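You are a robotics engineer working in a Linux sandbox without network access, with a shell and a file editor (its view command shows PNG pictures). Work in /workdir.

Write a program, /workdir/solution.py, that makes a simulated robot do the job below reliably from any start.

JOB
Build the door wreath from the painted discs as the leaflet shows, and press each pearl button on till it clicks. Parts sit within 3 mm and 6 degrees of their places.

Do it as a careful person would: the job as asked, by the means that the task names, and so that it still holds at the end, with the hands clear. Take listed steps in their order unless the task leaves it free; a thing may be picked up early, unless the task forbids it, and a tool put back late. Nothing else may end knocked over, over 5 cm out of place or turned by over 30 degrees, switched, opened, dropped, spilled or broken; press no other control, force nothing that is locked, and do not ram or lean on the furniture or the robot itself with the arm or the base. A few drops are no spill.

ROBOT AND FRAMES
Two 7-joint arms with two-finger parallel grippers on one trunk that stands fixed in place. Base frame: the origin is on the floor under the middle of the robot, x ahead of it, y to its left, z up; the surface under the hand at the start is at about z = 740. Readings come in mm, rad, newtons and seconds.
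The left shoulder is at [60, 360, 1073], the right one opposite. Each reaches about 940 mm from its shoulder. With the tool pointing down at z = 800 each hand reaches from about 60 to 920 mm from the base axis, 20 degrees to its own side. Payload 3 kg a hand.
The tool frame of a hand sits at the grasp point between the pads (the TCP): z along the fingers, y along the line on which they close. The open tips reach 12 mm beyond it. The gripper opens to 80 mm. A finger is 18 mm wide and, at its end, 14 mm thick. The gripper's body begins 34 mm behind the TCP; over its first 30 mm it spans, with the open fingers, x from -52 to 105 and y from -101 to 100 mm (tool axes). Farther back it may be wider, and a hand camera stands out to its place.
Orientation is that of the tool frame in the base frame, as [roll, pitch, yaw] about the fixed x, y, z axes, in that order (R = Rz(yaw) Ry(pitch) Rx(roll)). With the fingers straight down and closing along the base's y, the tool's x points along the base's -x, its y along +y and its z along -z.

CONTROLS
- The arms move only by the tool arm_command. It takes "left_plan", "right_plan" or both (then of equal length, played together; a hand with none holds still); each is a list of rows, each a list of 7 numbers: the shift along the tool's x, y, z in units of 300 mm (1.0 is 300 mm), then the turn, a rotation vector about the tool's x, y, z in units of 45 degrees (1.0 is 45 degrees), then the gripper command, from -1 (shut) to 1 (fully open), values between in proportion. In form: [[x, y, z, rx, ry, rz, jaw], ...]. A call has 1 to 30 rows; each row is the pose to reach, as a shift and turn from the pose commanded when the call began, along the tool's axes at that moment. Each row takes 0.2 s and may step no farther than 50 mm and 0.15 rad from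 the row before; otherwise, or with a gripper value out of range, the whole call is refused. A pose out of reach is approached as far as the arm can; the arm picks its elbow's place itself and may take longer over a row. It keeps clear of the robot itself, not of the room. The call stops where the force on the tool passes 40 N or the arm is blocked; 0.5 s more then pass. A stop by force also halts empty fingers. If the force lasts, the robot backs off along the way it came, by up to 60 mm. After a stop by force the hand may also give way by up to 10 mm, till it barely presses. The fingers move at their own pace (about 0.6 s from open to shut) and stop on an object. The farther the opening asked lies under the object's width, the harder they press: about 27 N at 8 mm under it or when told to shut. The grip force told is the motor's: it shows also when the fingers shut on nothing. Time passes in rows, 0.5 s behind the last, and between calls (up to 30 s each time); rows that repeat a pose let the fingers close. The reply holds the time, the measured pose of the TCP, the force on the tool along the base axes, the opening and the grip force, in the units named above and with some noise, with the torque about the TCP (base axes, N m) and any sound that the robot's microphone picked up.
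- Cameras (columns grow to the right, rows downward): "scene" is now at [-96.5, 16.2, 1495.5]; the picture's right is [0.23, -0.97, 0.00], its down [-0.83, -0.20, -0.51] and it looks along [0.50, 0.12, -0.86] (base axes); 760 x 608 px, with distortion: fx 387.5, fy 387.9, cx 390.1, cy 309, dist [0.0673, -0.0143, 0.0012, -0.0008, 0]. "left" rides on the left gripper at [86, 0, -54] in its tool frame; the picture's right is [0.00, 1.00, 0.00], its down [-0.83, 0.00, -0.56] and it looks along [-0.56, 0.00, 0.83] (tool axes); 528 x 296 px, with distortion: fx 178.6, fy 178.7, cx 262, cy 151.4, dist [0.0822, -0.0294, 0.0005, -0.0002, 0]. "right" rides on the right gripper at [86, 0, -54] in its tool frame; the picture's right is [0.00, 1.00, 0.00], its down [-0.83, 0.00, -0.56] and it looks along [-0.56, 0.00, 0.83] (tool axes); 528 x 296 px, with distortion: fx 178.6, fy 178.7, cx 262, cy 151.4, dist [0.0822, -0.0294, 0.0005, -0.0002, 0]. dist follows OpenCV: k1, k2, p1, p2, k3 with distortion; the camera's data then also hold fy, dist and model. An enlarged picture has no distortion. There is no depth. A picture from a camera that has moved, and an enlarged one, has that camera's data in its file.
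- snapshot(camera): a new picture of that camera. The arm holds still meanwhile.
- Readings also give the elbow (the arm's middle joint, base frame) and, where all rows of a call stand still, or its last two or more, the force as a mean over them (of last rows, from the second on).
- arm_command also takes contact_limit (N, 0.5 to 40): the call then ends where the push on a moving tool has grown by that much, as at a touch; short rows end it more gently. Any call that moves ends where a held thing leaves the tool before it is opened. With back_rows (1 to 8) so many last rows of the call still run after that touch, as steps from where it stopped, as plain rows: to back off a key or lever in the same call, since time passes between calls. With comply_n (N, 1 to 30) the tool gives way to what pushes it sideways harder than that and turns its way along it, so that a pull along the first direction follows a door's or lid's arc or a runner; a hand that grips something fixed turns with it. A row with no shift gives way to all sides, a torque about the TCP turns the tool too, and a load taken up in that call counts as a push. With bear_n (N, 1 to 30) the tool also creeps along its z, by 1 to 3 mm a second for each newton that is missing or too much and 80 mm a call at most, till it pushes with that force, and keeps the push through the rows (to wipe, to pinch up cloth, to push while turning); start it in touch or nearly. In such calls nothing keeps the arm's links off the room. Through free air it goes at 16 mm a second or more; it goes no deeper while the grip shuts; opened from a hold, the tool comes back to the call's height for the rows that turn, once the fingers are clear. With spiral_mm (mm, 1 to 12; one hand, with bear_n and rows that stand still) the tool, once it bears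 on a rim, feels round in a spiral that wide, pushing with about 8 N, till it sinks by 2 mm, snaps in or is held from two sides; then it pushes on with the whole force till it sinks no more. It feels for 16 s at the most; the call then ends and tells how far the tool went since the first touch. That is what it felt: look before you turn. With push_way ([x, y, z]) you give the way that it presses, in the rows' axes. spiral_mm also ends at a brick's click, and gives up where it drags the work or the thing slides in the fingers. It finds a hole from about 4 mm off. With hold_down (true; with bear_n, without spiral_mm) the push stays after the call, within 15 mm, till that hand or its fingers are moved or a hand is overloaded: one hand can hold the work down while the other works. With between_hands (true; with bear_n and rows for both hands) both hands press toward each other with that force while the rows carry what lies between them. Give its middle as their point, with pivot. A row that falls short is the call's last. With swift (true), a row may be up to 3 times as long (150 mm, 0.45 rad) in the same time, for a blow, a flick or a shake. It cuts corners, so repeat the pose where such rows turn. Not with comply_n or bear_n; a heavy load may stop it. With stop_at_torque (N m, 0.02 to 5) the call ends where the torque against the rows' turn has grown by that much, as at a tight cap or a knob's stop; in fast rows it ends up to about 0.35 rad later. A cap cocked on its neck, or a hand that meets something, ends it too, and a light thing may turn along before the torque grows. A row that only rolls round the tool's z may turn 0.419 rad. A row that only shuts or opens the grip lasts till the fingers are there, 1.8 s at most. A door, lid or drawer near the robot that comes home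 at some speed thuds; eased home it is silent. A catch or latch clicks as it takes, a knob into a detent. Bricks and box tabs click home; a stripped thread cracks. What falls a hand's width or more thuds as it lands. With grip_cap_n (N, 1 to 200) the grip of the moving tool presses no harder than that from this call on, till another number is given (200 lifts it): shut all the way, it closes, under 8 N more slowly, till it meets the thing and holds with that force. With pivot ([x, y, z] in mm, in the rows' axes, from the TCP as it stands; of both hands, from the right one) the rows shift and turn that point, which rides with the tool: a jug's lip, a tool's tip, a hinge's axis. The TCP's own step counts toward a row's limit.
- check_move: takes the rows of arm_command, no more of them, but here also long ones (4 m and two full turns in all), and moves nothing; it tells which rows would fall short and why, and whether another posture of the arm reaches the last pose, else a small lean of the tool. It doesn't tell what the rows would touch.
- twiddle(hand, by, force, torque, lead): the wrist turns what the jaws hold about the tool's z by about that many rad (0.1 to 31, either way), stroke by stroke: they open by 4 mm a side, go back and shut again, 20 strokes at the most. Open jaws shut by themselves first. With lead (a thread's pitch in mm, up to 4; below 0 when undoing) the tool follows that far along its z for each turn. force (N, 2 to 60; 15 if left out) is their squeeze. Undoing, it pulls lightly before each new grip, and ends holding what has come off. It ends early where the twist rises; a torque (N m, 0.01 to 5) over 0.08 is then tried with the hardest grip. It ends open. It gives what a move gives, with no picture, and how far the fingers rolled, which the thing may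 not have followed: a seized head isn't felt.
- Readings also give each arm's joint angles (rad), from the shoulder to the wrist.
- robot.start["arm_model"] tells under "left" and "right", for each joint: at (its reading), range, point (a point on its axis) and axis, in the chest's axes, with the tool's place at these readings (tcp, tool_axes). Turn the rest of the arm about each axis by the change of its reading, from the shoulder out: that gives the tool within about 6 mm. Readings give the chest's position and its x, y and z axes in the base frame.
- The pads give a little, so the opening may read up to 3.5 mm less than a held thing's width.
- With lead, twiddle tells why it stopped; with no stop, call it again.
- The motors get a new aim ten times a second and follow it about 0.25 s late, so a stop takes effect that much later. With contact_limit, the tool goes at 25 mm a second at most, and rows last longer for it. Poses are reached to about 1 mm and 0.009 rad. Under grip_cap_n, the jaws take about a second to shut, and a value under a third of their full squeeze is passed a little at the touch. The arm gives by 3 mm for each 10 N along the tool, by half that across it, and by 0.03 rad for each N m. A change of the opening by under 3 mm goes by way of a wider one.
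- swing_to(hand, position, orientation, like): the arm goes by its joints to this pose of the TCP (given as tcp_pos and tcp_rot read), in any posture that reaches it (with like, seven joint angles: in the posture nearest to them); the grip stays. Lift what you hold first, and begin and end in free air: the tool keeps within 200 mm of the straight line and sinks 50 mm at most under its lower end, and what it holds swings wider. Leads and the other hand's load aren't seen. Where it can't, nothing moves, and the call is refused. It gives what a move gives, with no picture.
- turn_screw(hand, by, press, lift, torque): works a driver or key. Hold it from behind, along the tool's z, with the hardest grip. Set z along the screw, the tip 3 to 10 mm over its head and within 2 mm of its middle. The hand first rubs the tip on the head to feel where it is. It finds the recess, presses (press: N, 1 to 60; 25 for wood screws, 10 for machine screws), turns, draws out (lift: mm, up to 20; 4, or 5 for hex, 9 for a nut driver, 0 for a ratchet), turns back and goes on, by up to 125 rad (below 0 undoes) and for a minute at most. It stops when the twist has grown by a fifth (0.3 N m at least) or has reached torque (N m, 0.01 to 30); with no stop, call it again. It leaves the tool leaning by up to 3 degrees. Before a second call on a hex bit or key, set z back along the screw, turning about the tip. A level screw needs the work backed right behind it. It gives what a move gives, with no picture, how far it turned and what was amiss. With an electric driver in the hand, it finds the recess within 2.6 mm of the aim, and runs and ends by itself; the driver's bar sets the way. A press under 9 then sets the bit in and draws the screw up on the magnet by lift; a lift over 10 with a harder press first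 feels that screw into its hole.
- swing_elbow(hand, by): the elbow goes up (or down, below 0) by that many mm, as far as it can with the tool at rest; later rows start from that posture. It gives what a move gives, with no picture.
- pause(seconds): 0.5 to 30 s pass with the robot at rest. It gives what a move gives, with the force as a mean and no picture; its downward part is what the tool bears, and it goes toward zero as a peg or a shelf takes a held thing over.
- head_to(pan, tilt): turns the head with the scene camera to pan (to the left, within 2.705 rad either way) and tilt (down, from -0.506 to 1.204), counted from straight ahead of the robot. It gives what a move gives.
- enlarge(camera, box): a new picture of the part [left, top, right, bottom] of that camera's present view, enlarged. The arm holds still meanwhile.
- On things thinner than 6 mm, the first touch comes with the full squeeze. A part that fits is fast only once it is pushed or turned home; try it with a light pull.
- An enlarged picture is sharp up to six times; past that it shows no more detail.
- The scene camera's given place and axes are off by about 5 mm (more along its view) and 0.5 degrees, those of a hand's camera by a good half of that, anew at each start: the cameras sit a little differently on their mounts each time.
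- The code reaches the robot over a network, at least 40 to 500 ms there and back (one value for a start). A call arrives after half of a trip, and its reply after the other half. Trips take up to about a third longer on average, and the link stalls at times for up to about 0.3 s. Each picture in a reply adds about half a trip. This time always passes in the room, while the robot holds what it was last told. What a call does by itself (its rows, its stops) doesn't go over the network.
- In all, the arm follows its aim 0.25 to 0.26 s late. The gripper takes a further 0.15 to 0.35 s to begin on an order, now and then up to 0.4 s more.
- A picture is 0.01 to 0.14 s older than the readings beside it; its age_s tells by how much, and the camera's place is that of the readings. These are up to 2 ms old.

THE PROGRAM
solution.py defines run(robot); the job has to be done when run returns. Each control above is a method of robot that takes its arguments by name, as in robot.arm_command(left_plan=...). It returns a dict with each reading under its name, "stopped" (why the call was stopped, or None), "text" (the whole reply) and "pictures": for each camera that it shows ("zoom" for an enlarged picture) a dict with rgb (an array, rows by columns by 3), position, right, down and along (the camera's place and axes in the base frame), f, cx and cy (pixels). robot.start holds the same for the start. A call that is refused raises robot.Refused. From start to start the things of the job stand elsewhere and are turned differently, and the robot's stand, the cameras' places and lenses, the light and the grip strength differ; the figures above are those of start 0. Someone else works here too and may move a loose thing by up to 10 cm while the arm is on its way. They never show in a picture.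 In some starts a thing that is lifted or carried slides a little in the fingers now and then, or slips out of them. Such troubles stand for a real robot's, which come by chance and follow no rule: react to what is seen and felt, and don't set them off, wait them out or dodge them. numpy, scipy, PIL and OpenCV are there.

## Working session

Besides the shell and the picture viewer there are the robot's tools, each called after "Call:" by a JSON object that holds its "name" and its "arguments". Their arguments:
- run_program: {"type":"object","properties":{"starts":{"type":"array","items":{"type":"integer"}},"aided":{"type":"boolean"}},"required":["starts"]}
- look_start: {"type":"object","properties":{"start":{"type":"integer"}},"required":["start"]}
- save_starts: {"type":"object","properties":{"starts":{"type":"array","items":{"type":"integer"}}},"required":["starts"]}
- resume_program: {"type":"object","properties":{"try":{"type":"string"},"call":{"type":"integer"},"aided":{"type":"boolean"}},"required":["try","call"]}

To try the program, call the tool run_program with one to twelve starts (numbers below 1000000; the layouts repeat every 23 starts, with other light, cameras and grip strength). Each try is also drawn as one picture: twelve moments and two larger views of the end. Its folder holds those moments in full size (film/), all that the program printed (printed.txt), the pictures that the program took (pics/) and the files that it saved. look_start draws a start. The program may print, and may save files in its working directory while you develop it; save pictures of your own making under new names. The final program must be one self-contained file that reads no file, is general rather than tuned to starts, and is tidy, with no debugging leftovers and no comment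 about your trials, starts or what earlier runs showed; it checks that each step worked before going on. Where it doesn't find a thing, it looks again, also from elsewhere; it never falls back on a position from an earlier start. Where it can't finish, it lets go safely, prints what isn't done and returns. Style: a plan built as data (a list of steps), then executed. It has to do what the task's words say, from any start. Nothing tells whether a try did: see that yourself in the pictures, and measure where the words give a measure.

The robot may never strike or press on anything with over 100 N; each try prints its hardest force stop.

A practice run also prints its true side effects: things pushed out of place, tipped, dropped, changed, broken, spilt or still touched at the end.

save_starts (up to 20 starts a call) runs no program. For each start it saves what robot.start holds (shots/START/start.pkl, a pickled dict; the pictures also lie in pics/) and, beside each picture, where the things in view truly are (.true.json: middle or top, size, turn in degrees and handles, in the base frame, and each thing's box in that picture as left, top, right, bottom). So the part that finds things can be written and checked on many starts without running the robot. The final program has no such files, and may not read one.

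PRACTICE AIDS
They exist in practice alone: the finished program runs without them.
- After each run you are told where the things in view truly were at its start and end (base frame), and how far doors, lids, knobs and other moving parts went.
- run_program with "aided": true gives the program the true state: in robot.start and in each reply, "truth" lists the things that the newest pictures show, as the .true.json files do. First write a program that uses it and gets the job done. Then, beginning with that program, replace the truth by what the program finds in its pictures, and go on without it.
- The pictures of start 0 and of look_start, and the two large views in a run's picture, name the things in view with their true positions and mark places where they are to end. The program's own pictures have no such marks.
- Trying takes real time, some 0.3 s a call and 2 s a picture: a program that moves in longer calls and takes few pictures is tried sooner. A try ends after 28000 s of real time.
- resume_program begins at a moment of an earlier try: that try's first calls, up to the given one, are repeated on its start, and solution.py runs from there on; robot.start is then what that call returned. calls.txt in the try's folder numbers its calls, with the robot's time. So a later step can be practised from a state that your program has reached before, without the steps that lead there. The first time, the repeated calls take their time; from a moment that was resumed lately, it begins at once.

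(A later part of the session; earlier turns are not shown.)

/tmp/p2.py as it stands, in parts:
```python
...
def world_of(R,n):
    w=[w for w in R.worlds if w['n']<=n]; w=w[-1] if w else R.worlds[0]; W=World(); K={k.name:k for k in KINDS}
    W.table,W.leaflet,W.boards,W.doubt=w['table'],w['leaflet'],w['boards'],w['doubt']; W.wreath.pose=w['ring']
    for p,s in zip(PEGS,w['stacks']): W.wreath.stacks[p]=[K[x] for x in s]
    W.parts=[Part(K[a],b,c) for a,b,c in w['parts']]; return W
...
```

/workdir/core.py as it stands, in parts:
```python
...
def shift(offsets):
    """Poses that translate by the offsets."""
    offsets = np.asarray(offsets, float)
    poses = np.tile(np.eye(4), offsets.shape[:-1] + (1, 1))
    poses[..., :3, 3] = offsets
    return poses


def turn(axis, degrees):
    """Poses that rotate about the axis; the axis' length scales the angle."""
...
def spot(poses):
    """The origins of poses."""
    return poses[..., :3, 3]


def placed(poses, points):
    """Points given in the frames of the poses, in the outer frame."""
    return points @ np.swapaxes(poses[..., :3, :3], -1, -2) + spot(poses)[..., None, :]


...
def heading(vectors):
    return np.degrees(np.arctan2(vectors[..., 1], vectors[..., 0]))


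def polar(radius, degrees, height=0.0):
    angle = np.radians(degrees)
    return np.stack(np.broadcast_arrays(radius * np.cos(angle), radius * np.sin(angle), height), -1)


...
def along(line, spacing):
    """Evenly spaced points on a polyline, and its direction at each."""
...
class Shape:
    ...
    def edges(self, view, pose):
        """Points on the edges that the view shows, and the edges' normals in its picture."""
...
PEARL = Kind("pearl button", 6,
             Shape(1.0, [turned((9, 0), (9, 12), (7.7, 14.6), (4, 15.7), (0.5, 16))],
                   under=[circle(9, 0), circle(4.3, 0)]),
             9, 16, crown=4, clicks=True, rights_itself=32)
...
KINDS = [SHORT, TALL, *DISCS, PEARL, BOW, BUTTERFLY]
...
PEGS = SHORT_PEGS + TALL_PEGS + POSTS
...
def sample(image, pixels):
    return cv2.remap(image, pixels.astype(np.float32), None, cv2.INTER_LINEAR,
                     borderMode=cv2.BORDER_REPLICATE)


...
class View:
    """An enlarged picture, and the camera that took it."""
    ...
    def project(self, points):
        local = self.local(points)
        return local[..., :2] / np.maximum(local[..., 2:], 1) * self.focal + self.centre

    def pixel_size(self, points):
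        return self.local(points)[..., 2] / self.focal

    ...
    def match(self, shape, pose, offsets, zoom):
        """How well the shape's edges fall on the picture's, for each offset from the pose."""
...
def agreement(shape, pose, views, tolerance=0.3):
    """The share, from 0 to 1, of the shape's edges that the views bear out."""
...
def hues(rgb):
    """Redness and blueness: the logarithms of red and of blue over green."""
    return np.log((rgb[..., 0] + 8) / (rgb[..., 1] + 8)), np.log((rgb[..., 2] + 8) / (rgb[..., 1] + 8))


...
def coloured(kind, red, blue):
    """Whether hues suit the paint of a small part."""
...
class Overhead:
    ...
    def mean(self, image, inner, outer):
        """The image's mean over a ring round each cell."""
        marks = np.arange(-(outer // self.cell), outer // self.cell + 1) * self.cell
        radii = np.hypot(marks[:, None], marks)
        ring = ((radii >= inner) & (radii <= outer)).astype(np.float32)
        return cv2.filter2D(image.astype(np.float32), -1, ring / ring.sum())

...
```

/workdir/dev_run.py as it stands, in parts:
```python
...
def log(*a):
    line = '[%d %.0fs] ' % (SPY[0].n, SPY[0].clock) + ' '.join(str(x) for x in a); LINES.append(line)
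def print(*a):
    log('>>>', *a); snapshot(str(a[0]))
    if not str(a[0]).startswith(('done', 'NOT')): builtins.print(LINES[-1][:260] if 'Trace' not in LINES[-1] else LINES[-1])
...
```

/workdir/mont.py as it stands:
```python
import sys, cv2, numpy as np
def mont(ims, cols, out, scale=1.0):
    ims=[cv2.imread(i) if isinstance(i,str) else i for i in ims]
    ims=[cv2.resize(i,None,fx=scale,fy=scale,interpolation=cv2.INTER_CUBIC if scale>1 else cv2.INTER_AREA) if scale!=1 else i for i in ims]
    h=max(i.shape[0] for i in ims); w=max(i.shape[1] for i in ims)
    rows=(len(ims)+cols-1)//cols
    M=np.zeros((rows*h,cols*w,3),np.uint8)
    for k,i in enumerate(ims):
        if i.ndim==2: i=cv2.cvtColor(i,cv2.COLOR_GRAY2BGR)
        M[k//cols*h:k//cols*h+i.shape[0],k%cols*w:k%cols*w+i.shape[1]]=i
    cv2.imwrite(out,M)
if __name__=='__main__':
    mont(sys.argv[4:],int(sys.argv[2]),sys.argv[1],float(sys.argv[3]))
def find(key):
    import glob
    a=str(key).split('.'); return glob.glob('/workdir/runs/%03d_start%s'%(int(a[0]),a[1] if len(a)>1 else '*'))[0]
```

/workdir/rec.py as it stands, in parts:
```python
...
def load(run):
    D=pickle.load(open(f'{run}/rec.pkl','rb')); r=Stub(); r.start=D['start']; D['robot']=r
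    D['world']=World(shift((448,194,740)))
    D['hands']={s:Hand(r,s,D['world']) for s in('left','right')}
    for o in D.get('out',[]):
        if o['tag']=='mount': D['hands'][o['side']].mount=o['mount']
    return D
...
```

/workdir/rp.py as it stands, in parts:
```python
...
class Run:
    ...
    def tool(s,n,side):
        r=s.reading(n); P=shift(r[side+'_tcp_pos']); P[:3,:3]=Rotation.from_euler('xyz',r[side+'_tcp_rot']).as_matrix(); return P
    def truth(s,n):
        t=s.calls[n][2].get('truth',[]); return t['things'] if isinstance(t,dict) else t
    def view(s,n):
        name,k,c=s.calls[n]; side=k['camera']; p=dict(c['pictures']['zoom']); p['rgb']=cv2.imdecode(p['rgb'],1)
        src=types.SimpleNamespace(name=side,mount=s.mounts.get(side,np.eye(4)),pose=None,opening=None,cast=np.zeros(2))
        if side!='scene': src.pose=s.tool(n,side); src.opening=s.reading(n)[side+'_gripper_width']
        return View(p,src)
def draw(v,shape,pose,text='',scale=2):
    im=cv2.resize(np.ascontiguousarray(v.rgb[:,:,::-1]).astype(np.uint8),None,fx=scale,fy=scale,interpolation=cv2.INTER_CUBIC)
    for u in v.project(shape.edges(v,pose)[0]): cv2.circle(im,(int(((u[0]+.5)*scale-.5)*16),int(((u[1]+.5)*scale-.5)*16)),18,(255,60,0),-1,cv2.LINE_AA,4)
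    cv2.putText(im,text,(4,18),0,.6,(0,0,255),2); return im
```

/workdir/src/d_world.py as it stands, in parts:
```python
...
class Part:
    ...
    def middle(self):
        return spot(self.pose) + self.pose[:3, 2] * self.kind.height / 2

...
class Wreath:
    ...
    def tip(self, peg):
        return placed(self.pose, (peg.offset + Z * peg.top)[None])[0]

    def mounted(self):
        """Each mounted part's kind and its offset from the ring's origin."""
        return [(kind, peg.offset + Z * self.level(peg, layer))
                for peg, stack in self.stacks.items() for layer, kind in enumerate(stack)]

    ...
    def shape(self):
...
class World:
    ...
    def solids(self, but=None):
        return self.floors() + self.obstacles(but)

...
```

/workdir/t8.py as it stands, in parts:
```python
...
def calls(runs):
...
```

```bash
cd /workdir && cat mk.sh dev_run.py dev_drop.py ed.py lg.sh rp.py ov.py calls.py /tmp/p2.py; ls; ls runs 2>/dev/null | tail -30
```

```text
#!/bin/bash
# usage: mk.sh [dev files...]   builds core.py and solution.py
cd /workdir; cat src/[a-z]_*.py > core.py; cat core.py "$@" > solution.py; python3 -m py_compile solution.py

# ======================================================================== development only
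import pickle, time, traceback, sys, os, builtins
np.set_printoptions(precision=1, suppress=True, linewidth=220)
TRUTH = {}; SPY = [None]; OVER = []; LINES = []
def log(*a):
    line = '[%d %.0fs] ' % (SPY[0].n, SPY[0].clock) + ' '.join(str(x) for x in a); LINES.append(line)
def print(*a):
    log('>>>', *a); snapshot(str(a[0]))
    if not str(a[0]).startswith(('done', 'NOT')): builtins.print(LINES[-1][:260] if 'Trace' not in LINES[-1] else LINES[-1])
class Spy:
    def __init__(s, robot):
        s.robot = robot; s.start = robot.start; s.Refused = robot.Refused; s.n = 0; s.clock = 0; s.log = []; s.pics = 0; s.things = []; s.note(robot.start)
    def note(s, r):
        t = r.get('truth'); t = t['things'] if isinstance(t, dict) else t
        if t: s.things = t
    def __getattr__(s, name):
        f = getattr(s.robot, name)
        def call(**k):
            try: r = f(**k)
            except s.Refused as e:
                s.log.append((name, k, str(e))); log('REFUSED', name, e); raise
            s.n += 1; s.clock = r.get('clock', s.clock); s.note(r); s.pics += len(r.get('pictures', {}))
            c = dict(r); c['pictures'] = {n: {**p, 'rgb': cv2.imencode('.png', p['rgb'])[1]} for n, p in r.get('pictures', {}).items()}
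            s.log.append((name, k, c))
            if r.get('stopped') and 'as much as was asked' not in r['stopped']: log('STOPPED', r['stopped'])
            if 'heard' in r.get('text', ''): log('HEARD', r['text'][r['text'].index('heard'):][:60].split('\n')[0])
            return r
        return call
def near_truth(p):
    if not SPY[0].things: return ''
    t = min(SPY[0].things, key=lambda t: norm(t['centre'] - p)); d = p - t['centre']
    return 'TRUE %s err %s tilt %s' % (t['name'], d, t['tilt']) if norm(d) < 30 else 'true?'
def overlay(v, shape, pose, text):
    im = np.ascontiguousarray(v.rgb[:, :, ::-1]).astype(np.uint8)
    for u in v.project(shape.edges(v, pose)[0]): cv2.circle(im, (int(u[0] * 16), int(u[1] * 16)), 14, (255, 0, 0), -1, cv2.LINE_AA, 4)
    cv2.putText(im, text, (4, 18), 0, .6, (0, 0, 255), 2)
    OVER.append((SPY[0].n, text, cv2.imencode('.jpg', im)[1]))
_locate = locate; FITS = []; WORLDS = []; B = [None]
_vinit = View.__init__
def vinit(s, *a): _vinit(s, *a); s.n = SPY[0].n
View.__init__ = vinit
def true_part(kind, p):
    word = kind.name.split()[0]; T = [t for t in SPY[0].things if word in t['name'] and norm(t['centre'] - p) < 25]
    return min(T, key=lambda t: norm(t['centre'] - p)) if T else None
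def locate(shape, views, guesses, *a, **k):
    pose, fit = _locate(shape, views, guesses, *a, **k); f = sys._getframe(1); who = f.f_code.co_name
    kind = [k for k in KINDS if k.shape is shape]; nm = kind[0].name if kind else ''
    if who == 'locate_part': return pose, fit
    FITS.append((who, nm, [v.n for v in views], guesses[0], pose, fit))
    if who == 'check_grip':
        h = f.f_locals['hand']; a, b = h.held, Part(kind[0], inv(h.pose) @ pose); t = true_part(kind[0], placed(h.pose, a.middle[None])[0])
        log('  ', who, nm, 'was', a.middle, 'moved', b.middle - a.middle, 'turned', np.degrees(rotation_vector(b.pose @ inv(a.pose))), 'fit %.2f' % fit, 'w', h.opening,
            'TRUE moved %s tilt %s (%.0f)' % (placed(inv(h.pose), np.array([t['centre']], float))[0] - a.middle, t['tilt'], tilt(pose)) if t else '')
    elif who in ('check_peg', 'confirm', 'seat_gap', 'track_wreath'):
        if who == 'track_wreath': guesses = guesses[4:]
        log('  ', who, nm, 'moved', spot(pose) - spot(guesses[0]), 'turn %.1f' % np.degrees(norm(rotation_vector(inv(guesses[0]) @ pose))), 'fit %.2f' % fit)
    else: log('  ', who, nm, spot(pose), 'yaw %.1f fit %.2f' % (heading(pose[:3, 0]), fit))
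    overlay(views[-1], shape, pose, '%d %s %s %.2f' % (SPY[0].n, who, nm, fit))
    return pose, fit
_examine = Surveyor.examine
def examine(s, kind, views, point, *a, **k):
    part = _examine(s, kind, views, point, *a, **k); who = sys._getframe(1).f_code.co_name
    log('  ', who, kind.name, views[-1].source.name, len(views), part.middle, 'tilt %.0f fit %.2f' % (tilt(part.pose), part.fit), near_truth(part.middle))
    FITS.append((who, kind.name, [v.n for v in views], point, part.pose, part.fit))
    for v in views: overlay(v, kind.shape, part.pose, '%d %s %s %.2f' % (SPY[0].n, who, kind.name, part.fit))
    return part
Surveyor.examine = examine
def snapshot(why):
    b = B[0]; w = b.world
    if w.table is None: return
    WORLDS.append(dict(n=SPY[0].n, why=why, table=w.table, leaflet=w.leaflet, boards=list(w.boards), ring=w.wreath.pose, doubt=w.doubt,
        stacks=[[k.name for k in w.wreath.stacks[p]] for p in PEGS], parts=[(p.kind.name, p.pose, p.fit) for p in w.parts],
        held=[h.held and (h.held.kind.name, h.held.pose) for h in b.hands], mishaps=[list(h.mishaps) for h in b.hands]))
_binit = Builder.__init__
def binit(s, robot): B[0] = s; _binit(s, robot)
Builder.__init__ = binit
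_choose = Planner.choose
def choose(*a, **k): snapshot('choose'); return _choose(*a, **k)
Planner.choose = choose
def trace(cls, name, before=None, after=None):
    f = getattr(cls, name)
    def g(*a, **k):
        if before: log(name, before(*a, **k))
        t = time.process_time(); r = f(*a, **k)
        if after: log('  ', name, after(r, *a, **k), '(%.1f cpu)' % (time.process_time() - t))
        return r
    setattr(cls, name, g)
trace(Hand, 'touch', after=lambda r, h, goal, n, **k: 'left %.1f off %s limit %s force %s' % (r, spot(h.pose) - spot(goal), n, SPY[0].log[-1][2][h.name + '_wrist_force']))
trace(Hand, 'calibrate', after=lambda r, h, p: '%s %s %s %s' % (h.name, spot(h.mount), np.degrees(rotation_vector(h.mount)), near_truth(p.middle)))
trace(Surveyor, 'survey', before=lambda s: '', after=lambda r, s: 'missing %s' % [(k.name, s.world.missing(k)) for k in KINDS if s.world.missing(k)])
trace(Planner, 'choose', after=lambda g, s, part, *a, **k: '%s at %s tilt %.0f: ' % (part.kind.name, part.middle, tilt(part.pose)) + ('None' if g is None else '%s direct %s cost %.1f width %.1f play %s tool %s%s%s' % (g.hand.name, g.direct, g.cost, g.width, g.play, g.hand.coordinates(part.pose @ inv(g.hold)), ' CRAMPED' * bool(g.cramped), '' if g.slide is None else ' SLIDE %s' % g.slide)))
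trace(Builder, 'pick', after=lambda r, s, part, g: 'width %s held %s lean %.0f' % (g.hand.opening, g.hand.held.middle, 180 - tilt(g.hand.held.pose)))
trace(Builder, 'put_down', before=lambda s, h, p: h.name, after=lambda r, s, h, p: '%s tool %s' % (s.world.parts[-1].middle, h.coordinates(h.pose)))
trace(Builder, 'slide_on', before=lambda s, h, tool, p: '%s %s' % (h.name, h.coordinates(tool)))
trace(Hand, 'recover', before=lambda h: h.name)
trace(Builder, 'push_home', before=lambda s, h, k, p, gap: gap)
_hue = Surveyor.petal_hue
def petal_hue(part, view):
    r = _hue(part, view); line = '   hue %.2f %.2f cast %.2f %.2f %s' % (*r, *view.source.cast, near_truth(part.middle))
    if not any(l.endswith(line) for l in LINES[-8:]): log(line)
    return r
Surveyor.petal_hue = staticmethod(petal_hue)
DROP = [0.0]; RNG = [None]; FATE = {}
_traverse = Hand.traverse
def traverse(h, path):
    if h.held and DROP[0]:
        if id(h.held) not in FATE: FATE[id(h.held)] = (h.held, RNG[0].random() < DROP[0] * (1.5 if h.held.kind in (PEARL, TALL, BOW, BUTTERFLY) else 0.8))
        if FATE[id(h.held)][1]:
            k = int(np.ceil(len(path) * RNG[0].random() ** 0.5)); log('FORCED DROP', h.held.kind.name, k, len(path), spot(path[k - 1]), 'from ring %.0f' % norm((spot(path[k - 1]) - spot(h.world.wreath.pose))[:2]))
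            if k > 3: _traverse(h, path[:k - 3]) if k > 6 else h.follow(path[:k - 3])
            part = list(path[max(k - 3, 0):k + 1]); part += [part[-1]] * 3
            steps = inv(h.aim) @ np.array(part); jaws = [-1 if i < min(k, 3) - 2 else (h.opening + 10) / 40 - 1 for i in range(len(part))]
            h.read(h.robot.arm_command(**{h.name + '_plan': np.c_[spot(steps) / 300, rotation_vector(steps) / (np.pi / 4), jaws].tolist()})); h.aim = h.pose
            h.robot.pause(seconds=1.5)
            raise Setback('FORCED')
    return _traverse(h, path)
Hand.traverse = traverse
_survey = Surveyor.survey
class GiveUp(Exception): pass
FAILS = [0]
def survey(s):
    _survey(s); w = s.world; gone = [k for k in KINDS if w.missing(k)]
    FAILS[0] = FAILS[0] + 1 if gone else 0
    if gone:
        T = [t for t in ALL.values() if any(k.name.split()[0] in t['name'] for k in gone)]
        print('MISSED', [k.name for k in gone], [(t['name'], t['centre'], t['tilt']) for t in SPY[0].things if any(k.name.split()[0] in t['name'] for k in gone)])
    if FAILS[0] >= GIVEUP[0]:
        if DROP[0] and all(k in (PEARL, BOW, BUTTERFLY) for k in gone):
            for k in gone: k.count -= w.missing(k)
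        else: raise GiveUp
ALL = {}; GIVEUP = [3]
Surveyor.survey = survey
_carry = Builder.carry_out
def carry_out(s, step):
    left = step.kind.count - sum(st.count(step.kind) for st in s.world.wreath.stacks.values())
    return True if DROP[0] and left <= 0 else _carry(s, step)
Builder.carry_out = carry_out
_advance = Builder.advance
def advance(s, step):
    if DROP[0] and step.kind.count - sum(st.count(step.kind) for st in s.world.wreath.stacks.values()) <= 0: raise Skip
    return _advance(s, step)
class Skip(Exception): pass
Builder.advance = advance
def carry_out2(s, step):
    try: return carry_out(s, step)
    except Skip: return True
Builder.carry_out = carry_out2
_run = run
def run(robot):
    RNG[0] = np.random.default_rng(int(abs(robot.start['left_tcp_pos'][0] * 1000 + robot.start['right_tcp_pos'][1] * 10)))
    robot = SPY[0] = Spy(robot); t = time.time(); c = time.process_time()
    try: _run(robot)
    except Exception: print(traceback.format_exc()[-1200:])
    builtins.print('END calls %d pics %d robot %.0fs real %.0fs cpu %.0fs done %d' % (robot.n, robot.pics, robot.clock, time.time() - t, time.process_time() - c, sum('>>> done' in l for l in LINES)))
    open('log.txt', 'w').write('\n'.join(LINES) + '\n')
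    if not os.environ.get('REPLAY'): pickle.dump(dict(start=robot.start, log=robot.log, fits=FITS, worlds=WORLDS, mounts={c.name: c.mount for c in [B[0].surveyor.head, *B[0].hands]}), open('rec.pkl', 'wb'))
    pickle.dump(OVER, open('over.pkl', 'wb'))
DROP[0] = 0.25; GIVEUP[0] = 1
import glob
def sub(key, old, new):
    path=glob.glob(f'/workdir/src/{key}_*.py')[0] if len(key)==1 else key
    s=open(path).read(); assert s.count(old)==1, (path, s.count(old), old); open(path,'w').write(s.replace(old,new))
def between(key, a, b, new):
    path=glob.glob(f'/workdir/src/{key}_*.py')[0] if len(key)==1 else key
    s=open(path).read(); assert s.count(a)==1,(s.count(a),a); i=s.index(a); j=s.index(b,i) if b else len(s); open(path,'w').write(s[:i]+new+s[j:])
#!/bin/bash
# lg.sh RUN.START first last [extra exclude]
d=$(printf "runs/%03d_start%s" ${1%.*} ${1#*.})
awk -v a=$2 -v b=$3 '{n=substr($1,2)+0} n>=a && n<=b' $d/log.txt | grep -v -E "${4:-sightings|hue|fixture|calibrate|find_ring}" | cut -c1-190
"""Offline access to a recorded run."""
import pickle, glob, re, types, numpy as np, cv2
import core
from mont import mont, find
from core import *
np.set_printoptions(precision=2,suppress=True,linewidth=220)
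class Run:
    def __init__(s, k):
        s.dir=find(k); D=pickle.load(open(s.dir+'/rec.pkl','rb')); s.start=D['start']
        s.calls=[None]+[c for c in D['log'] if not isinstance(c[2],str)]; s.log=open(s.dir+'/log.txt').read()
        s.mounts={'scene':np.eye(4)}
        for m in re.finditer(r'calibrate (left|right) \[(.*?)\] \[(.*?)\]',s.log):
            s.mounts[m[1]]=shift(np.array(m[2].split(),float))@turn(np.array(m[3].split(),float),1)
        s.mounts.update(D.get('mounts',{})); s.fits=D.get('fits',[]); s.worlds=D.get('worlds',[])
    def reading(s,n):
        while n>0 and 'left_tcp_pos' not in s.calls[n][2]: n-=1
        return s.calls[n][2] if n else s.start
    def tool(s,n,side):
        r=s.reading(n); P=shift(r[side+'_tcp_pos']); P[:3,:3]=Rotation.from_euler('xyz',r[side+'_tcp_rot']).as_matrix(); return P
    def truth(s,n):
        t=s.calls[n][2].get('truth',[]); return t['things'] if isinstance(t,dict) else t
    def view(s,n):
        name,k,c=s.calls[n]; side=k['camera']; p=dict(c['pictures']['zoom']); p['rgb']=cv2.imdecode(p['rgb'],1)
        src=types.SimpleNamespace(name=side,mount=s.mounts.get(side,np.eye(4)),pose=None,opening=None,cast=np.zeros(2))
        if side!='scene': src.pose=s.tool(n,side); src.opening=s.reading(n)[side+'_gripper_width']
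        return View(p,src)
def draw(v,shape,pose,text='',scale=2):
    im=cv2.resize(np.ascontiguousarray(v.rgb[:,:,::-1]).astype(np.uint8),None,fx=scale,fy=scale,interpolation=cv2.INTER_CUBIC)
    for u in v.project(shape.edges(v,pose)[0]): cv2.circle(im,(int(((u[0]+.5)*scale-.5)*16),int(((u[1]+.5)*scale-.5)*16)),18,(255,60,0),-1,cv2.LINE_AA,4)
    cv2.putText(im,text,(4,18),0,.6,(0,0,255),2); return im
# ov.py RUN pattern [first last] [cols scale] : montage of overlays
import sys, pickle, re, glob, cv2
from mont import mont, find
run=sys.argv[1]; run=find(run)
O=pickle.load(open(run+'/over.pkl','rb')); a=[float(x) for x in sys.argv[3:]]+[0,1e9,4,.8][len(sys.argv)-3:]
ims=[cv2.imdecode(i,1) for n,t,i in O if re.search(sys.argv[2],t) and a[0]<=n<=a[1]]
ims=[cv2.resize(i,None,fx=296/i.shape[0],fy=296/i.shape[0],interpolation=cv2.INTER_AREA) if i.shape[0]>296 and a[3]<=1 else i for i in ims]
print(len(ims)); mont(ims[:36],int(a[2]),'v/a.png',a[3])
import pickle,sys,glob,numpy as np
from mont import find
np.set_printoptions(precision=2,suppress=True,linewidth=220)
D=pickle.load(open(find(sys.argv[1])+'/rec.pkl','rb')); a,b=int(sys.argv[2]),int(sys.argv[3]); n=0
for name,k,c in D['log']:
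    if not isinstance(c,str): n+=1
    if a<=n<=b:
        if name=='enlarge': print(n,name,k); continue
        if isinstance(c,str): print(n,name,'REFUSED',c); continue
        s='left' if 'left_plan' in k or k.get('hand')=='left' else 'right'; P=k.get(s+'_plan')
        print(n,name,s,len(P) if P else '',np.array(P[-1])*[300,300,300,45,45,45,1] if P else '',{x:y for x,y in k.items() if 'plan' not in x},c['clock'],c[s+'_tcp_pos'],c[s+'_tcp_rot'],'w',c[s+'_gripper_width'],'F',c[s+'_wrist_force'],'J',c[s+'_joint angles'],'E',c[s+'_elbow'],c['stopped'] or '')
        if len(sys.argv)>4: print('    ',c['text'][:int(sys.argv[4])])
import sys; sys.path.insert(0,'/workdir')
from rp import *
import types
def world_of(R,n):
    w=[w for w in R.worlds if w['n']<=n]; w=w[-1] if w else R.worlds[0]; W=World(); K={k.name:k for k in KINDS}
    W.table,W.leaflet,W.boards,W.doubt=w['table'],w['leaflet'],w['boards'],w['doubt']; W.wreath.pose=w['ring']
    for p,s in zip(PEGS,w['stacks']): W.wreath.stacks[p]=[K[x] for x in s]
    W.parts=[Part(K[a],b,c) for a,b,c in w['parts']]; return W
if __name__=='__main__':
  for st in range(8):
    R=Run('12.%d'%st)
    for who,nm,ns,point,pose,fit in R.fits:
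        if nm!='pearl button' or who not in('measure','sightings') or ns[0]<80: continue
        views=[R.view(n) for n in ns]; S=types.SimpleNamespace(world=world_of(R,ns[0]))
        p=Surveyor.examine(S,PEARL,views,point,14 if who=='measure' else 8)
        hole=max(agreement(PEARL_HOLE,p.pose,[v]) for v in views)
        if angle_between(p.pose[:3,2],pose[:3,2])>8 or abs(p.fit-fit)>0.03: print(st,who,ns,'was %3.0f %.2f now %3.0f %.2f hole %.2f'%(tilt(pose),fit,tilt(p.pose),p.fit,hole),p.middle)
__pycache__
calls.py
core.py
dev_collect.py
dev_drop.py
dev_rec.py
dev_run.py
ed.py
lg.sh
mk.sh
mont.py
old
ov.py
pics
rec.py
rp.py
runs
shots
solution.py
src
start0
t1.py
t10.py
t2.py
t3.py
t4.py
t5.py
t6.py
t7.py
t8.py
t9.py
v
008_start0
009_start0
010_start0
011_start0
011_start1
011_start2
012_start0
012_start1
012_start2
012_start3
012_start4
012_start5
012_start6
012_start7
013_start10
013_start11
013_start23
013_start28
013_start4
013_start7
013_start8
013_start9
014_start1
014_start10
014_start2
014_start23
014_start3
014_start4
014_start5
014_start7
```

```bash
cd /workdir && ./lg.sh 14.7 2100 2170 "hue|fixture|calibrate|genexpr" | tail -50; python3 calls.py 14.7 2138 2147 | cut -c1-330
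```

```text
[2113 3697s]    sightings pearl button scene 1 [553.   47.5 758.2] tilt 90 fit 0.42 true?
[2114 3697s]    sightings pearl button scene 1 [421.3  47.5 758.2] tilt 90 fit 0.39 true?
[2115 3697s]    sightings pearl button scene 1 [293.6  47.4 758.2] tilt 90 fit 0.37 true?
[2116 3697s]    sightings pearl button scene 1 [ 497.5 -193.5  758.3] tilt 90 fit 0.28 true?
[2117 3697s]    sightings pearl button scene 1 [291.2  -9.8 760.7] tilt 63 fit 0.35 true?
[2118 3697s]    sightings pearl button scene 1 [296.   11.4 751.4] tilt 63 fit 0.36 true?
[2119 3697s]    sightings pearl button scene 1 [ 559.9 -145.2  758.3] tilt 90 fit 0.27 true?
[2120 3697s]    sightings pearl button scene 1 [335.1  47.4 758.2] tilt 90 fit 0.39 true?
[2121 3697s]    sightings pearl button scene 1 [ 559.5 -197.4  749.4] tilt 108 fit 0.40 true?
[2122 3697s]    sightings pearl button scene 1 [314.  254.  762.8] tilt 90 fit 0.39 true?
[2123 3697s]    sightings pearl button scene 1 [458.7 312.3 792. ] tilt 90 fit 0.43 true?
[2124 3697s]    sightings pearl button scene 1 [439.7 121.2 749. ] tilt 90 fit 0.41 true?
[2125 3697s]    sightings pearl button scene 1 [372.2 161.1 762.8] tilt 90 fit 0.41 true?
[2126 3697s]    sightings pearl button scene 1 [543.2 470.9 762.6] tilt 90 fit 0.40 true?
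[2127 3697s]    sightings pearl button scene 1 [480.6 331.5 792. ] tilt 90 fit 0.39 true?
[2128 3697s]    sightings pearl button scene 1 [489.2 363.1 792. ] tilt 90 fit 0.41 true?
[2129 3697s]    sightings pearl button scene 1 [534.2 366.5 749. ] tilt 90 fit 0.42 true?
[2130 3697s]    sightings pearl button scene 1 [506.4 174.6 762.8] tilt 90 fit 0.38 true?
[2131 3697s]    sightings pearl button scene 1 [306.2 254.4 792. ] tilt 90 fit 0.37 true?
[2132 3697s]    sightings pearl button scene 1 [376.2 285.7 749. ] tilt 90 fit 0.50 true?
[2133 3697s]    sightings pearl button scene 1 [372.1 161.2 762.8] tilt 90 fit 0.40 true?
[2134 3697s]    sightings pearl button scene 1 [439.7 121.2 749. ] tilt 90 fit 0.40 true?
[2135 3697s]    sightings pearl button scene 1 [464.  120.2 749. ] tilt 90 fit 0.46 true?
[2136 3697s]    sightings pearl button scene 1 [400.2 121.9 776. ] tilt 90 fit 0.41 true?
[2137 3697s]    sightings pearl button scene 1 [485.  144.5 749. ] tilt 90 fit 0.44 true?
[2140 3751s]    sightings pearl button left 1 [597.3 237.4 749. ] tilt 90 fit 0.84 true?
[2141 3751s]    sightings pearl button left 1 [490.7 364.1 792. ] tilt 90 fit 0.40 true?
[2142 3751s]    sightings pearl button left 1 [555.8 356.6 776. ] tilt 90 fit 0.33 true?
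[2143 3751s]    sightings pearl button left 1 [508.1 125.4 749. ] tilt 90 fit 0.49 true?
[2144 3760s] STOPPED stopped in row 9 (left hand): the force on the tool passed its limit at 40 N (the readings are from after the stop); the commanded pose is now the measured one
[2144 3760s] >>> picture 6, pearl button at 90 degrees from the hanger: the left hand did not arrive: stopped in row 9 (left hand): the force on the tool passed its limit at 40 N (the readin
[2144 3760s] survey 
[2153 3765s]    sightings bow scene 1 [574.1 490.4 758. ] tilt 0 fit 0.75 TRUE wooden bow err [ 8.1  0.4 -0. ] tilt 0
[2154 3765s]    sightings butterfly scene 1 [574.  -10.  758.1] tilt 0 fit 0.79 TRUE wooden butterfly err [-3.   0.   0.1] tilt 0
[2155 3765s]    sightings pearl button scene 1 [553.1  47.5 758.2] tilt 90 fit 0.43 true?
[2156 3765s]    sightings pearl button scene 1 [414.   47.5 758.2] tilt 90 fit 0.40 true?
[2157 3765s]    sightings pearl button scene 1 [293.6  47.4 758.2] tilt 90 fit 0.42 true?
[2158 3765s]    sightings pearl button scene 1 [ 497.5 -193.5  758.3] tilt 90 fit 0.29 true?
[2159 3765s]    sightings pearl button scene 1 [296.  -17.4 751.4] tilt 63 fit 0.36 true?
[2160 3765s]    sightings pearl button scene 1 [ 553.1 -147.2  758.3] tilt 90 fit 0.26 true?
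[2161 3765s]    sightings pearl button scene 1 [291.2   2.4 760.7] tilt 63 fit 0.35 true?
[2162 3765s]    sightings pearl button scene 1 [ 559.4 -197.4  749.4] tilt 108 fit 0.41 true?
[2163 3765s]    sightings pearl button scene 1 [555.  -44.6 762.7] tilt 90 fit 0.23 true?
[2164 3765s]    sightings pearl button scene 1 [458.1 311.9 792. ] tilt 90 fit 0.42 true?
[2165 3765s]    sightings pearl button scene 1 [308.3 255.4 792. ] tilt 90 fit 0.37 true?
[2166 3765s]    sightings pearl button scene 1 [439.5 120.9 749. ] tilt 90 fit 0.41 true?
[2167 3765s]    sightings pearl button scene 1 [376. 285. 749.] tilt 90 fit 0.50 true?
[2168 3765s]    sightings pearl button scene 1 [543.2 471.  762.6] tilt 90 fit 0.40 true?
[2169 3765s]    sightings pearl button scene 1 [488.3 362.9 792. ] tilt 90 fit 0.38 true?
[2170 3765s]    sightings pearl button scene 1 [479.6 331.1 792. ] tilt 90 fit 0.40 true?
2138 arm_command left 9 [-174.32 -138.32  138.67    1.29   10.23  -14.96   -0.32] {} 3750.6 [594.4, 343.2, 952.4] [-3.14, -0.18, -2.882] w 27.4 F [-0.3, -0.3, -0.2] J [-0.178, 0.201, 0.202, 2.107, 0.012, 1.011, 0.276] E [207.2, 367.9, 1366.0] 
2139 enlarge {'camera': 'left', 'box': [33, 0, 489, 255]}
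2140 enlarge {'camera': 'left', 'box': [147, 83, 235, 132]}
2141 enlarge {'camera': 'left', 'box': [259, 28, 347, 77]}
2142 enlarge {'camera': 'left', 'box': [234, 84, 322, 134]}
2143 enlarge {'camera': 'left', 'box': [44, 0, 158, 64]}
2144 arm_command left 10 [ 106.62 -184.6   164.66    1.27  -10.03  -14.64   -0.32] {} 3759.8 [512.2, 127.7, 813.0] [3.135, -0.004, -2.618] w 27.5 F [-1.9, -0.3, 2.8] J [0.223, 0.379, 0.227, 2.351, -0.201, 0.436, 1.141] E [241.4, 299.1, 1334.3] stopped in row 9 (left hand): the force on the tool passed its limit at 40 N (the read
2145 arm_command left 14 [ -95.18  353.04 -278.06    0.31   -0.32   30.     -0.32] {} 3763.5 [419.2, 479.5, 1092.7] [3.14, 0.0, 3.138] w 27.4 F [-0.2, 1.0, 0.0] J [-0.166, -0.548, -0.14, 2.546, -0.08, 1.14, -0.255] E [-36.2, 357.7, 1387.0] 
2146 swing_to left   {'hand': 'left', 'position': [419.8, 479.875, 1092.925], 'orientation': [3.1411944903529414, 5.364296233878463e-07, 3.1406944902635385], 'like': [-0.32157102237358337, -0.5425153573362654, -3.6255346539347515e-05, 2.546725011786311, 9.550398618447067e-05, 1.136943441407886, -0.3243661786523604]} 3764.8 [420.
2147 enlarge {'camera': 'scene', 'box': [0, 0, 760, 608]}
```

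```bash
cd /workdir && cat > /tmp/a1.py <<'E'
import sys; sys.path.insert(0,'/workdir'); sys.path.insert(0,'/tmp')
from rp import *
from p2 import world_of
R=Run('14.7'); W=world_of(R,2144)
print(spot(W.wreath.pose), heading(W.wreath.pose[:3,0]))
for k,o in W.wreath.mounted(): print(k.name, placed(W.wreath.pose,o[None])[0])
for p in PEGS: print(p, W.wreath.tip(p))
for p in W.parts: print(p.kind.name,p.middle,p.fit)
for n in (2139,2143,2147,2148):
    print(n,[(t['name'],t['centre']) for t in R.truth(n)])
name,k,c=R.calls[2144]
T=R.tool(2143,'left'); 
for r in k['left_plan']:
    P=T@shift(np.array(r[:3])*300)@turn(np.array(r[3:6]),45); print(spot(P))
print(c['text'][:700])
print(R.calls[2144][2]['pictures'].keys())
E
python3 /tmp/a1.py; grep -n "^\[20[5-9].*genexpr\|^\[21[0-5].*genexpr" runs/014_start7/log.txt | cut -c1-150
```

```text
[437.98 266.61 740.  ] -118.55808207416074
short spacer [521.58 317.73 753.82]
red disc [521.58 317.73 765.82]
pearl button [521.58 317.73 779.82]
short spacer [440.44 168.64 753.79]
pink disc [440.44 168.64 765.79]
pearl button [440.43 168.64 779.79]
short spacer [351.9  313.46 753.78]
violet disc [351.89 313.46 765.78]
pearl button [351.89 313.46 779.78]
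tall spacer [435.51 364.58 753.81]
white disc [435.5  364.58 781.81]
pearl button [435.5  364.58 795.81]
tall spacer [524.05 219.76 753.82]
blue disc [524.04 219.76 781.82]
tall spacer [354.36 215.49 753.78]
yellow disc [354.36 215.49 781.78]
Peg(bearing=150, top=47.5, square=False) [521.58 317.73 787.52]
Peg(bearing=30, top=47.5, square=False) [440.43 168.64 787.49]
Peg(bearing=-90, top=47.5, square=False) [351.89 313.46 787.48]
Peg(bearing=-150, top=63.5, square=False) [435.5  364.57 803.51]
Peg(bearing=90, top=63.5, square=False) [524.04 219.76 803.52]
Peg(bearing=-30, top=63.5, square=False) [354.35 215.49 803.48]
Peg(bearing=-60, top=61.6, square=True) [300.01 263.13 801.57]
Peg(bearing=180, top=61.6, square=True) [503.93 387.82 801.63]
bow [574.07 490.44 758.  ] 0.7515808428277962
butterfly [574.01  -9.95 758.11] 0.7802722898403237
pearl button [597.31 237.42 748.99] 0.8416552217099341
pearl button [508.07 125.37 749.  ] 0.4909603640158347
2139 [('wreath ring', [438.0, 262.0, 772.0]), ('short spacer', [521.0, 318.0, 760.0]), ('tall spacer', [525.0, 220.0, 768.0]), ('yellow flower disc', [524.0, 220.0, 789.0]), ('short spacer', [441.0, 169.0, 760.0]), ('pink flower disc', [522.0, 318.0, 773.0]), ('tall spacer', [436.0, 365.0, 768.0]), ('blue flower disc', [436.0, 365.0, 789.0]), ('short spacer', [352.0, 314.0, 760.0]), ('red flower disc', [352.0, 313.0, 773.0]), ('tall spacer', [355.0, 216.0, 768.0]), ('white flower disc', [355.0, 215.0, 789.0]), ('wooden bow', [566.0, 490.0, 758.0]), ('wooden butterfly', [577.0, -10.0, 758.0]), ('pearl button', [521.0, 318.0, 789.0]), ('pearl button', [354.0, 216.0, 805.0])]
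2143 [('wreath ring', [438.0, 262.0, 772.0]), ('short spacer', [521.0, 318.0, 760.0]), ('violet flower disc', [440.0, 168.0, 773.0]), ('tall spacer', [525.0, 220.0, 768.0]), ('yellow flower disc', [524.0, 220.0, 789.0]), ('short spacer', [441.0, 169.0, 760.0]), ('pink flower disc', [522.0, 318.0, 773.0]), ('tall spacer', [436.0, 365.0, 768.0]), ('blue flower disc', [436.0, 365.0, 789.0]), ('short spacer', [352.0, 314.0, 760.0]), ('red flower disc', [352.0, 313.0, 773.0]), ('tall spacer', [355.0, 216.0, 768.0]), ('white flower disc', [355.0, 215.0, 789.0]), ('wooden bow', [566.0, 490.0, 758.0]), ('wooden butterfly', [577.0, -10.0, 758.0]), ('pearl button', [354.0, 216.0, 805.0])]
2147 [('wreath ring', [438.0, 262.0, 772.0]), ('short spacer', [521.0, 317.0, 760.0]), ('violet flower disc', [440.0, 168.0, 773.0]), ('tall spacer', [524.0, 220.0, 768.0]), ('yellow flower disc', [524.0, 219.0, 789.0]), ('short spacer', [441.0, 168.0, 760.0]), ('pink flower disc', [521.0, 317.0, 773.0]), ('tall spacer', [435.0, 364.0, 768.0]), ('blue flower disc', [435.0, 364.0, 789.0]), ('short spacer', [351.0, 313.0, 760.0]), ('red flower disc', [351.0, 312.0, 773.0]), ('tall spacer', [354.0, 215.0, 768.0]), ('white flower disc', [354.0, 215.0, 789.0]), ('wooden bow', [566.0, 490.0, 758.0]), ('wooden butterfly', [577.0, -10.0, 758.0]), ('pearl button', [521.0, 318.0, 789.0])]
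2148 [('wreath ring', [438.0, 262.0, 772.0]), ('short spacer', [521.0, 317.0, 760.0]), ('violet flower disc', [440.0, 168.0, 773.0]), ('tall spacer', [524.0, 220.0, 768.0]), ('yellow flower disc', [524.0, 219.0, 789.0]), ('short spacer', [441.0, 168.0, 760.0]), ('pink flower disc', [521.0, 317.0, 773.0]), ('tall spacer', [435.0, 364.0, 768.0]), ('blue flower disc', [435.0, 364.0, 789.0]), ('short spacer', [351.0, 313.0, 760.0]), ('red flower disc', [351.0, 312.0, 773.0]), ('tall spacer', [354.0, 215.0, 768.0]), ('white flower disc', [354.0, 215.0, 789.0]), ('wooden bow', [566.0, 490.0, 758.0]), ('wooden butterfly', [577.0, -10.0, 758.0]), ('pearl button', [521.0, 318.0, 789.0])]
[580.69 307.68 932.62]
[566.97 272.17 912.84]
[553.26 236.65 893.06]
[539.54 201.13 873.27]
[525.83 165.62 853.49]
[512.11 130.1  833.71]
[512.03 130.05 809.78]
[512.03 130.05 809.78]
[512.03 130.05 809.78]
[512.03 130.05 809.78]
clock: 3759.8
left_tcp_pos: [512.2, 127.7, 813.0]
left_tcp_rot: [3.135, -0.004, -2.618]
left_wrist_force: [-1.9, -0.3, 2.8]
left_mean force: [-1.24, -1.23, 4.52]
left_torque: [0.03, 0.03, 0.05]
left_gripper_width: 27.5
left_gripper_force: 0.1
left_joint angles: [0.223, 0.379, 0.227, 2.351, -0.201, 0.436, 1.141]
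left_elbow: [241.4, 299.1, 1334.3]
right_tcp_pos: [419.6, -480.4, 1092.4]
right_tcp_rot: [3.14, 0.0, 3.14]
right_wrist_force: [0.5, 0.4, 0.4]
right_mean force: [0.1, -0.08, 0.35]
right_torque: [-0.01, 0.03, 0.03]
right_gripper_width: 28.3
right_gripper_force: 0.0
right_joint angles: [-0.318, -0.539, -0.005, 2.546, -0.002, 1.136, -0.319]
right_elbow: [-25.0, -333.0, 1385.4]
left joints
dict_keys([])
1622:[2105 3697s]    <genexpr>  [429.5 262.8 740. ] yaw 1.6 fit 0.38
1623:[2105 3697s]    <genexpr>  [438.  266.6 740. ] yaw 121.5 fit 0.73
1624:[2105 3697s]    <genexpr>  [438.  266.6 740. ] yaw -118.6 fit 0.74
1664:[2148 3765s]    <genexpr>  [437.4 266.2 740. ] yaw 1.6 fit 0.79
1665:[2148 3765s]    <genexpr>  [437.4 266.2 740. ] yaw 121.6 fit 0.74
1666:[2148 3765s]    <genexpr>  [437.4 266.2 740. ] yaw -118.4 fit 0.74
```

```bash
cd /workdir && ls -la runs/014_*/rec.pkl runs/013_*/rec.pkl | awk '{print $5/1e6, $9}'; cat > /tmp/a2.py <<'E'
import sys; sys.path.insert(0,'/workdir'); sys.path.insert(0,'/tmp')
from rp import *
import pickle
out=[]
for key in sys.argv[1:]:
    R=Run(key)
    picks=[]; last=None
    for line in R.log.split('\n'):
        m=re.match(r'\[(\d+) .*choose (.*?) at \[(.*?)\]',line)
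        if m: last=(m[2],np.array(m[3].split(),float))
        m=re.match(r'\[(\d+) .*pick width',line)
        if m: picks.append((int(m[1]),*last))
    K={k.name:k for k in KINDS}; seen=set()
    for who,nm,ns,point,pose,fit in R.fits:
        if who not in('measure','sightings') or fit<0.44 or nm not in ('pearl button','short spacer','tall spacer'): continue
        p=Part(K[nm],pose); true=any(n>ns[-1] and k==nm and norm((q-p.middle)[:2])<6 for n,k,q in picks)
        v=R.view(ns[-1]); sig=(nm,v.source.name,who,*np.round(p.middle/4),round(fit,1))
        if sig in seen: continue
        seen.add(sig)
        name,k,c=R.calls[ns[-1]]
        out.append(dict(key=key,who=who,nm=nm,n=ns[-1],pose=pose,fit=fit,true=true,pic=c['pictures']['zoom'],src=vars(v.source)))
    print(key,len(out),sum(o['true'] for o in out)); del R
pickle.dump(out,open('/tmp/sight.pkl','wb'))
E
python3 /tmp/a2.py 14.2 14.23 14.3 14.4 14.5 14.7
```

```text
262.906 runs/013_start10/rec.pkl
58.1136 runs/013_start11/rec.pkl
42.408 runs/013_start23/rec.pkl
71.9149 runs/013_start28/rec.pkl
433.64 runs/013_start4/rec.pkl
302.459 runs/013_start7/rec.pkl
82.2828 runs/013_start8/rec.pkl
248.096 runs/013_start9/rec.pkl
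153.428 runs/014_start2/rec.pkl
199.726 runs/014_start23/rec.pkl
146.083 runs/014_start3/rec.pkl
83.517 runs/014_start4/rec.pkl
620.433 runs/014_start5/rec.pkl
852.368 runs/014_start7/rec.pkl
14.2 62 30
14.23 117 78
14.3 149 94
14.4 183 99
14.5 307 198
14.7 591 240
```

```bash
cd /workdir && cat > /tmp/a3.py <<'E'
import sys; sys.path.insert(0,'/workdir')
from rp import *
import pickle
D=pickle.load(open('/tmp/sight.pkl','rb')); K={k.name:k for k in KINDS}
def view(o):
    p=dict(o['pic']); p['rgb']=cv2.imdecode(p['rgb'],1); return View(p,types.SimpleNamespace(**o['src']))
if __name__=='__main__':
  for o in D:
    v=view(o); k=K[o['nm']]; pose=o['pose']
    pts,nor=k.shape.edges(v,pose); mid=Part(k,pose).middle
    px=v.project(pts); c=v.project(mid[None])[0]
    hull=cv2.convexHull(v.project(placed(pose,k.shape.solids[0])).astype(np.float32))[:,0]
    ring=along(np.c_[np.vstack([hull,hull[:1]]),np.zeros(len(hull)+1)],2)[0][:,:2]
    inner=sample(v.rgb,c+(ring-c)*np.array([.55,.7,.85])[:,None,None]); outer=sample(v.rgb,c+(ring-c)*np.array([1.2,1.3])[:,None,None])
    r,b=hues(inner); o['col']=coloured(k,r+0,b+0).mean()
    o['pol']=(inner[-1].sum(-1)>outer.sum(-1).mean(0)).mean()
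    o['bright']=np.median(inner[...,1])
    o['chance']=np.mean([agreement(k.shape,shift(d)@pose,[v]) for d in polar(3.5,np.arange(0,360,60))])
  pickle.dump(D,open('/tmp/sight.pkl','wb'))
  for nm in ('pearl button','short spacer','tall spacer'):
    for cam in ('scene','hand'):
      for who in ('sightings','measure'):
        for true in (True,False):
            S=[o for o in D if o['nm']==nm and (o['src']['name']=='scene')==(cam=='scene') and o['who']==who and o['true']==true]
            if S: print(nm,cam,who,true,len(S),*['%s %s'%(f,np.percentile([o[f] for o in S],[2,10,50,90,98])) for f in ('fit','chance','col','pol')])
E
python3 /tmp/a3.py
```

```text
pearl button scene sightings True 49 fit [0.47 0.58 0.67 0.92 0.99] chance [0.15 0.16 0.19 0.22 0.23] col [0.99 1.   1.   1.   1.  ] pol [0.6  0.62 0.66 1.   1.  ]
pearl button scene sightings False 89 fit [0.44 0.44 0.48 0.69 0.8 ] chance [0.11 0.13 0.17 0.22 0.24] col [0.13 0.3  0.9  1.   1.  ] pol [0.16 0.35 0.57 0.85 1.  ]
pearl button hand sightings True 15 fit [0.57 0.62 0.74 0.86 0.88] chance [0.18 0.18 0.22 0.27 0.29] col [1. 1. 1. 1. 1.] pol [0.52 0.63 1.   1.   1.  ]
pearl button hand sightings False 191 fit [0.44 0.45 0.47 0.58 0.81] chance [0.06 0.08 0.14 0.19 0.23] col [0.15 0.4  0.89 1.   1.  ] pol [0.07 0.15 0.5  0.84 1.  ]
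pearl button hand measure True 64 fit [0.58 0.76 0.83 0.97 1.  ] chance [0.22 0.24 0.28 0.31 0.33] col [0.99 1.   1.   1.   1.  ] pol [0.53 0.8  1.   1.   1.  ]
pearl button hand measure False 58 fit [0.44 0.45 0.48 0.58 0.86] chance [0.13 0.14 0.2  0.24 0.26] col [0.   0.07 0.46 1.   1.  ] pol [0.26 0.35 0.55 0.82 1.  ]
short spacer scene sightings True 23 fit [0.74 0.77 0.82 0.84 0.85] chance [0.13 0.13 0.15 0.18 0.21] col [0.94 0.98 0.99 1.   1.  ] pol [0.   0.   0.   0.05 0.12]
short spacer scene sightings False 2 fit [0.45 0.48 0.62 0.76 0.79] chance [0.16 0.16 0.18 0.2  0.2 ] col [0.97 0.97 0.98 0.99 0.99] pol [0.05 0.07 0.16 0.26 0.28]
short spacer hand sightings True 1 fit [0.83 0.83 0.83 0.83 0.83] chance [0.13 0.13 0.13 0.13 0.13] col [1. 1. 1. 1. 1.] pol [0. 0. 0. 0. 0.]
short spacer hand measure True 34 fit [0.64 0.68 0.75 0.79 0.82] chance [0.18 0.18 0.2  0.23 0.24] col [0.93 0.97 1.   1.   1.  ] pol [0.   0.   0.   0.03 0.17]
short spacer hand measure False 1 fit [0.71 0.71 0.71 0.71 0.71] chance [0.22 0.22 0.22 0.22 0.22] col [1. 1. 1. 1. 1.] pol [0.17 0.17 0.17 0.17 0.17]
tall spacer scene sightings True 26 fit [0.6  0.69 0.81 0.84 0.86] chance [0.11 0.12 0.14 0.22 0.26] col [0.94 1.   1.   1.   1.  ] pol [0.   0.   0.   0.39 0.52]
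tall spacer scene sightings False 7 fit [0.48 0.51 0.8  0.84 0.86] chance [0.12 0.13 0.16 0.19 0.2 ] col [0.72 0.87 1.   1.   1.  ] pol [0.   0.   0.   0.06 0.12]
tall spacer hand sightings False 1 fit [0.5 0.5 0.5 0.5 0.5] chance [0.18 0.18 0.18 0.18 0.18] col [0.53 0.53 0.53 0.53 0.53] pol [0.81 0.81 0.81 0.81 0.81]
tall spacer hand measure True 28 fit [0.6  0.68 0.74 0.78 0.82] chance [0.16 0.17 0.18 0.23 0.26] col [0.97 1.   1.   1.   1.  ] pol [0.   0.   0.01 0.23 0.48]
tall spacer hand measure False 2 fit [0.56 0.58 0.63 0.69 0.7 ] chance [0.24 0.24 0.25 0.26 0.26] col [0.96 0.96 0.97 0.97 0.97] pol [0.   0.01 0.05 0.1  0.11]
```

```bash
cd /workdir && cat > /tmp/a4.py <<'E'
import sys; sys.path.insert(0,'/workdir'); sys.path.insert(0,'/tmp')
from a3 import *
S=[o for o in D if o['nm']=='pearl button' and not o['true'] and o['fit']>0.49 and o['col']>0.9]
S.sort(key=lambda o:-o['fit']); print(len(S))
ims=[]
for o in S[:64]:
    v=view(o); im=draw(v,PEARL.shape,o['pose'],'',1); c=v.project(Part(PEARL,o['pose']).middle[None])[0]; r=int(22/v.pixel_size(spot(o['pose'])))
    im=cv2.getRectSubPix(im,(2*r,2*r),(float(c[0]),float(c[1]))); im=cv2.resize(im,(170,170))
    cv2.putText(im,'%s %s%s %.2f p%.2f'%(o['key'][3:],o['src']['name'][0],o['who'][0],o['fit'],o['pol']),(2,12),0,.42,(0,0,255),1); ims.append(im)
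mont(ims,8,'v/a.png',1)
E
python3 /tmp/a4.py
```

```text
75
```

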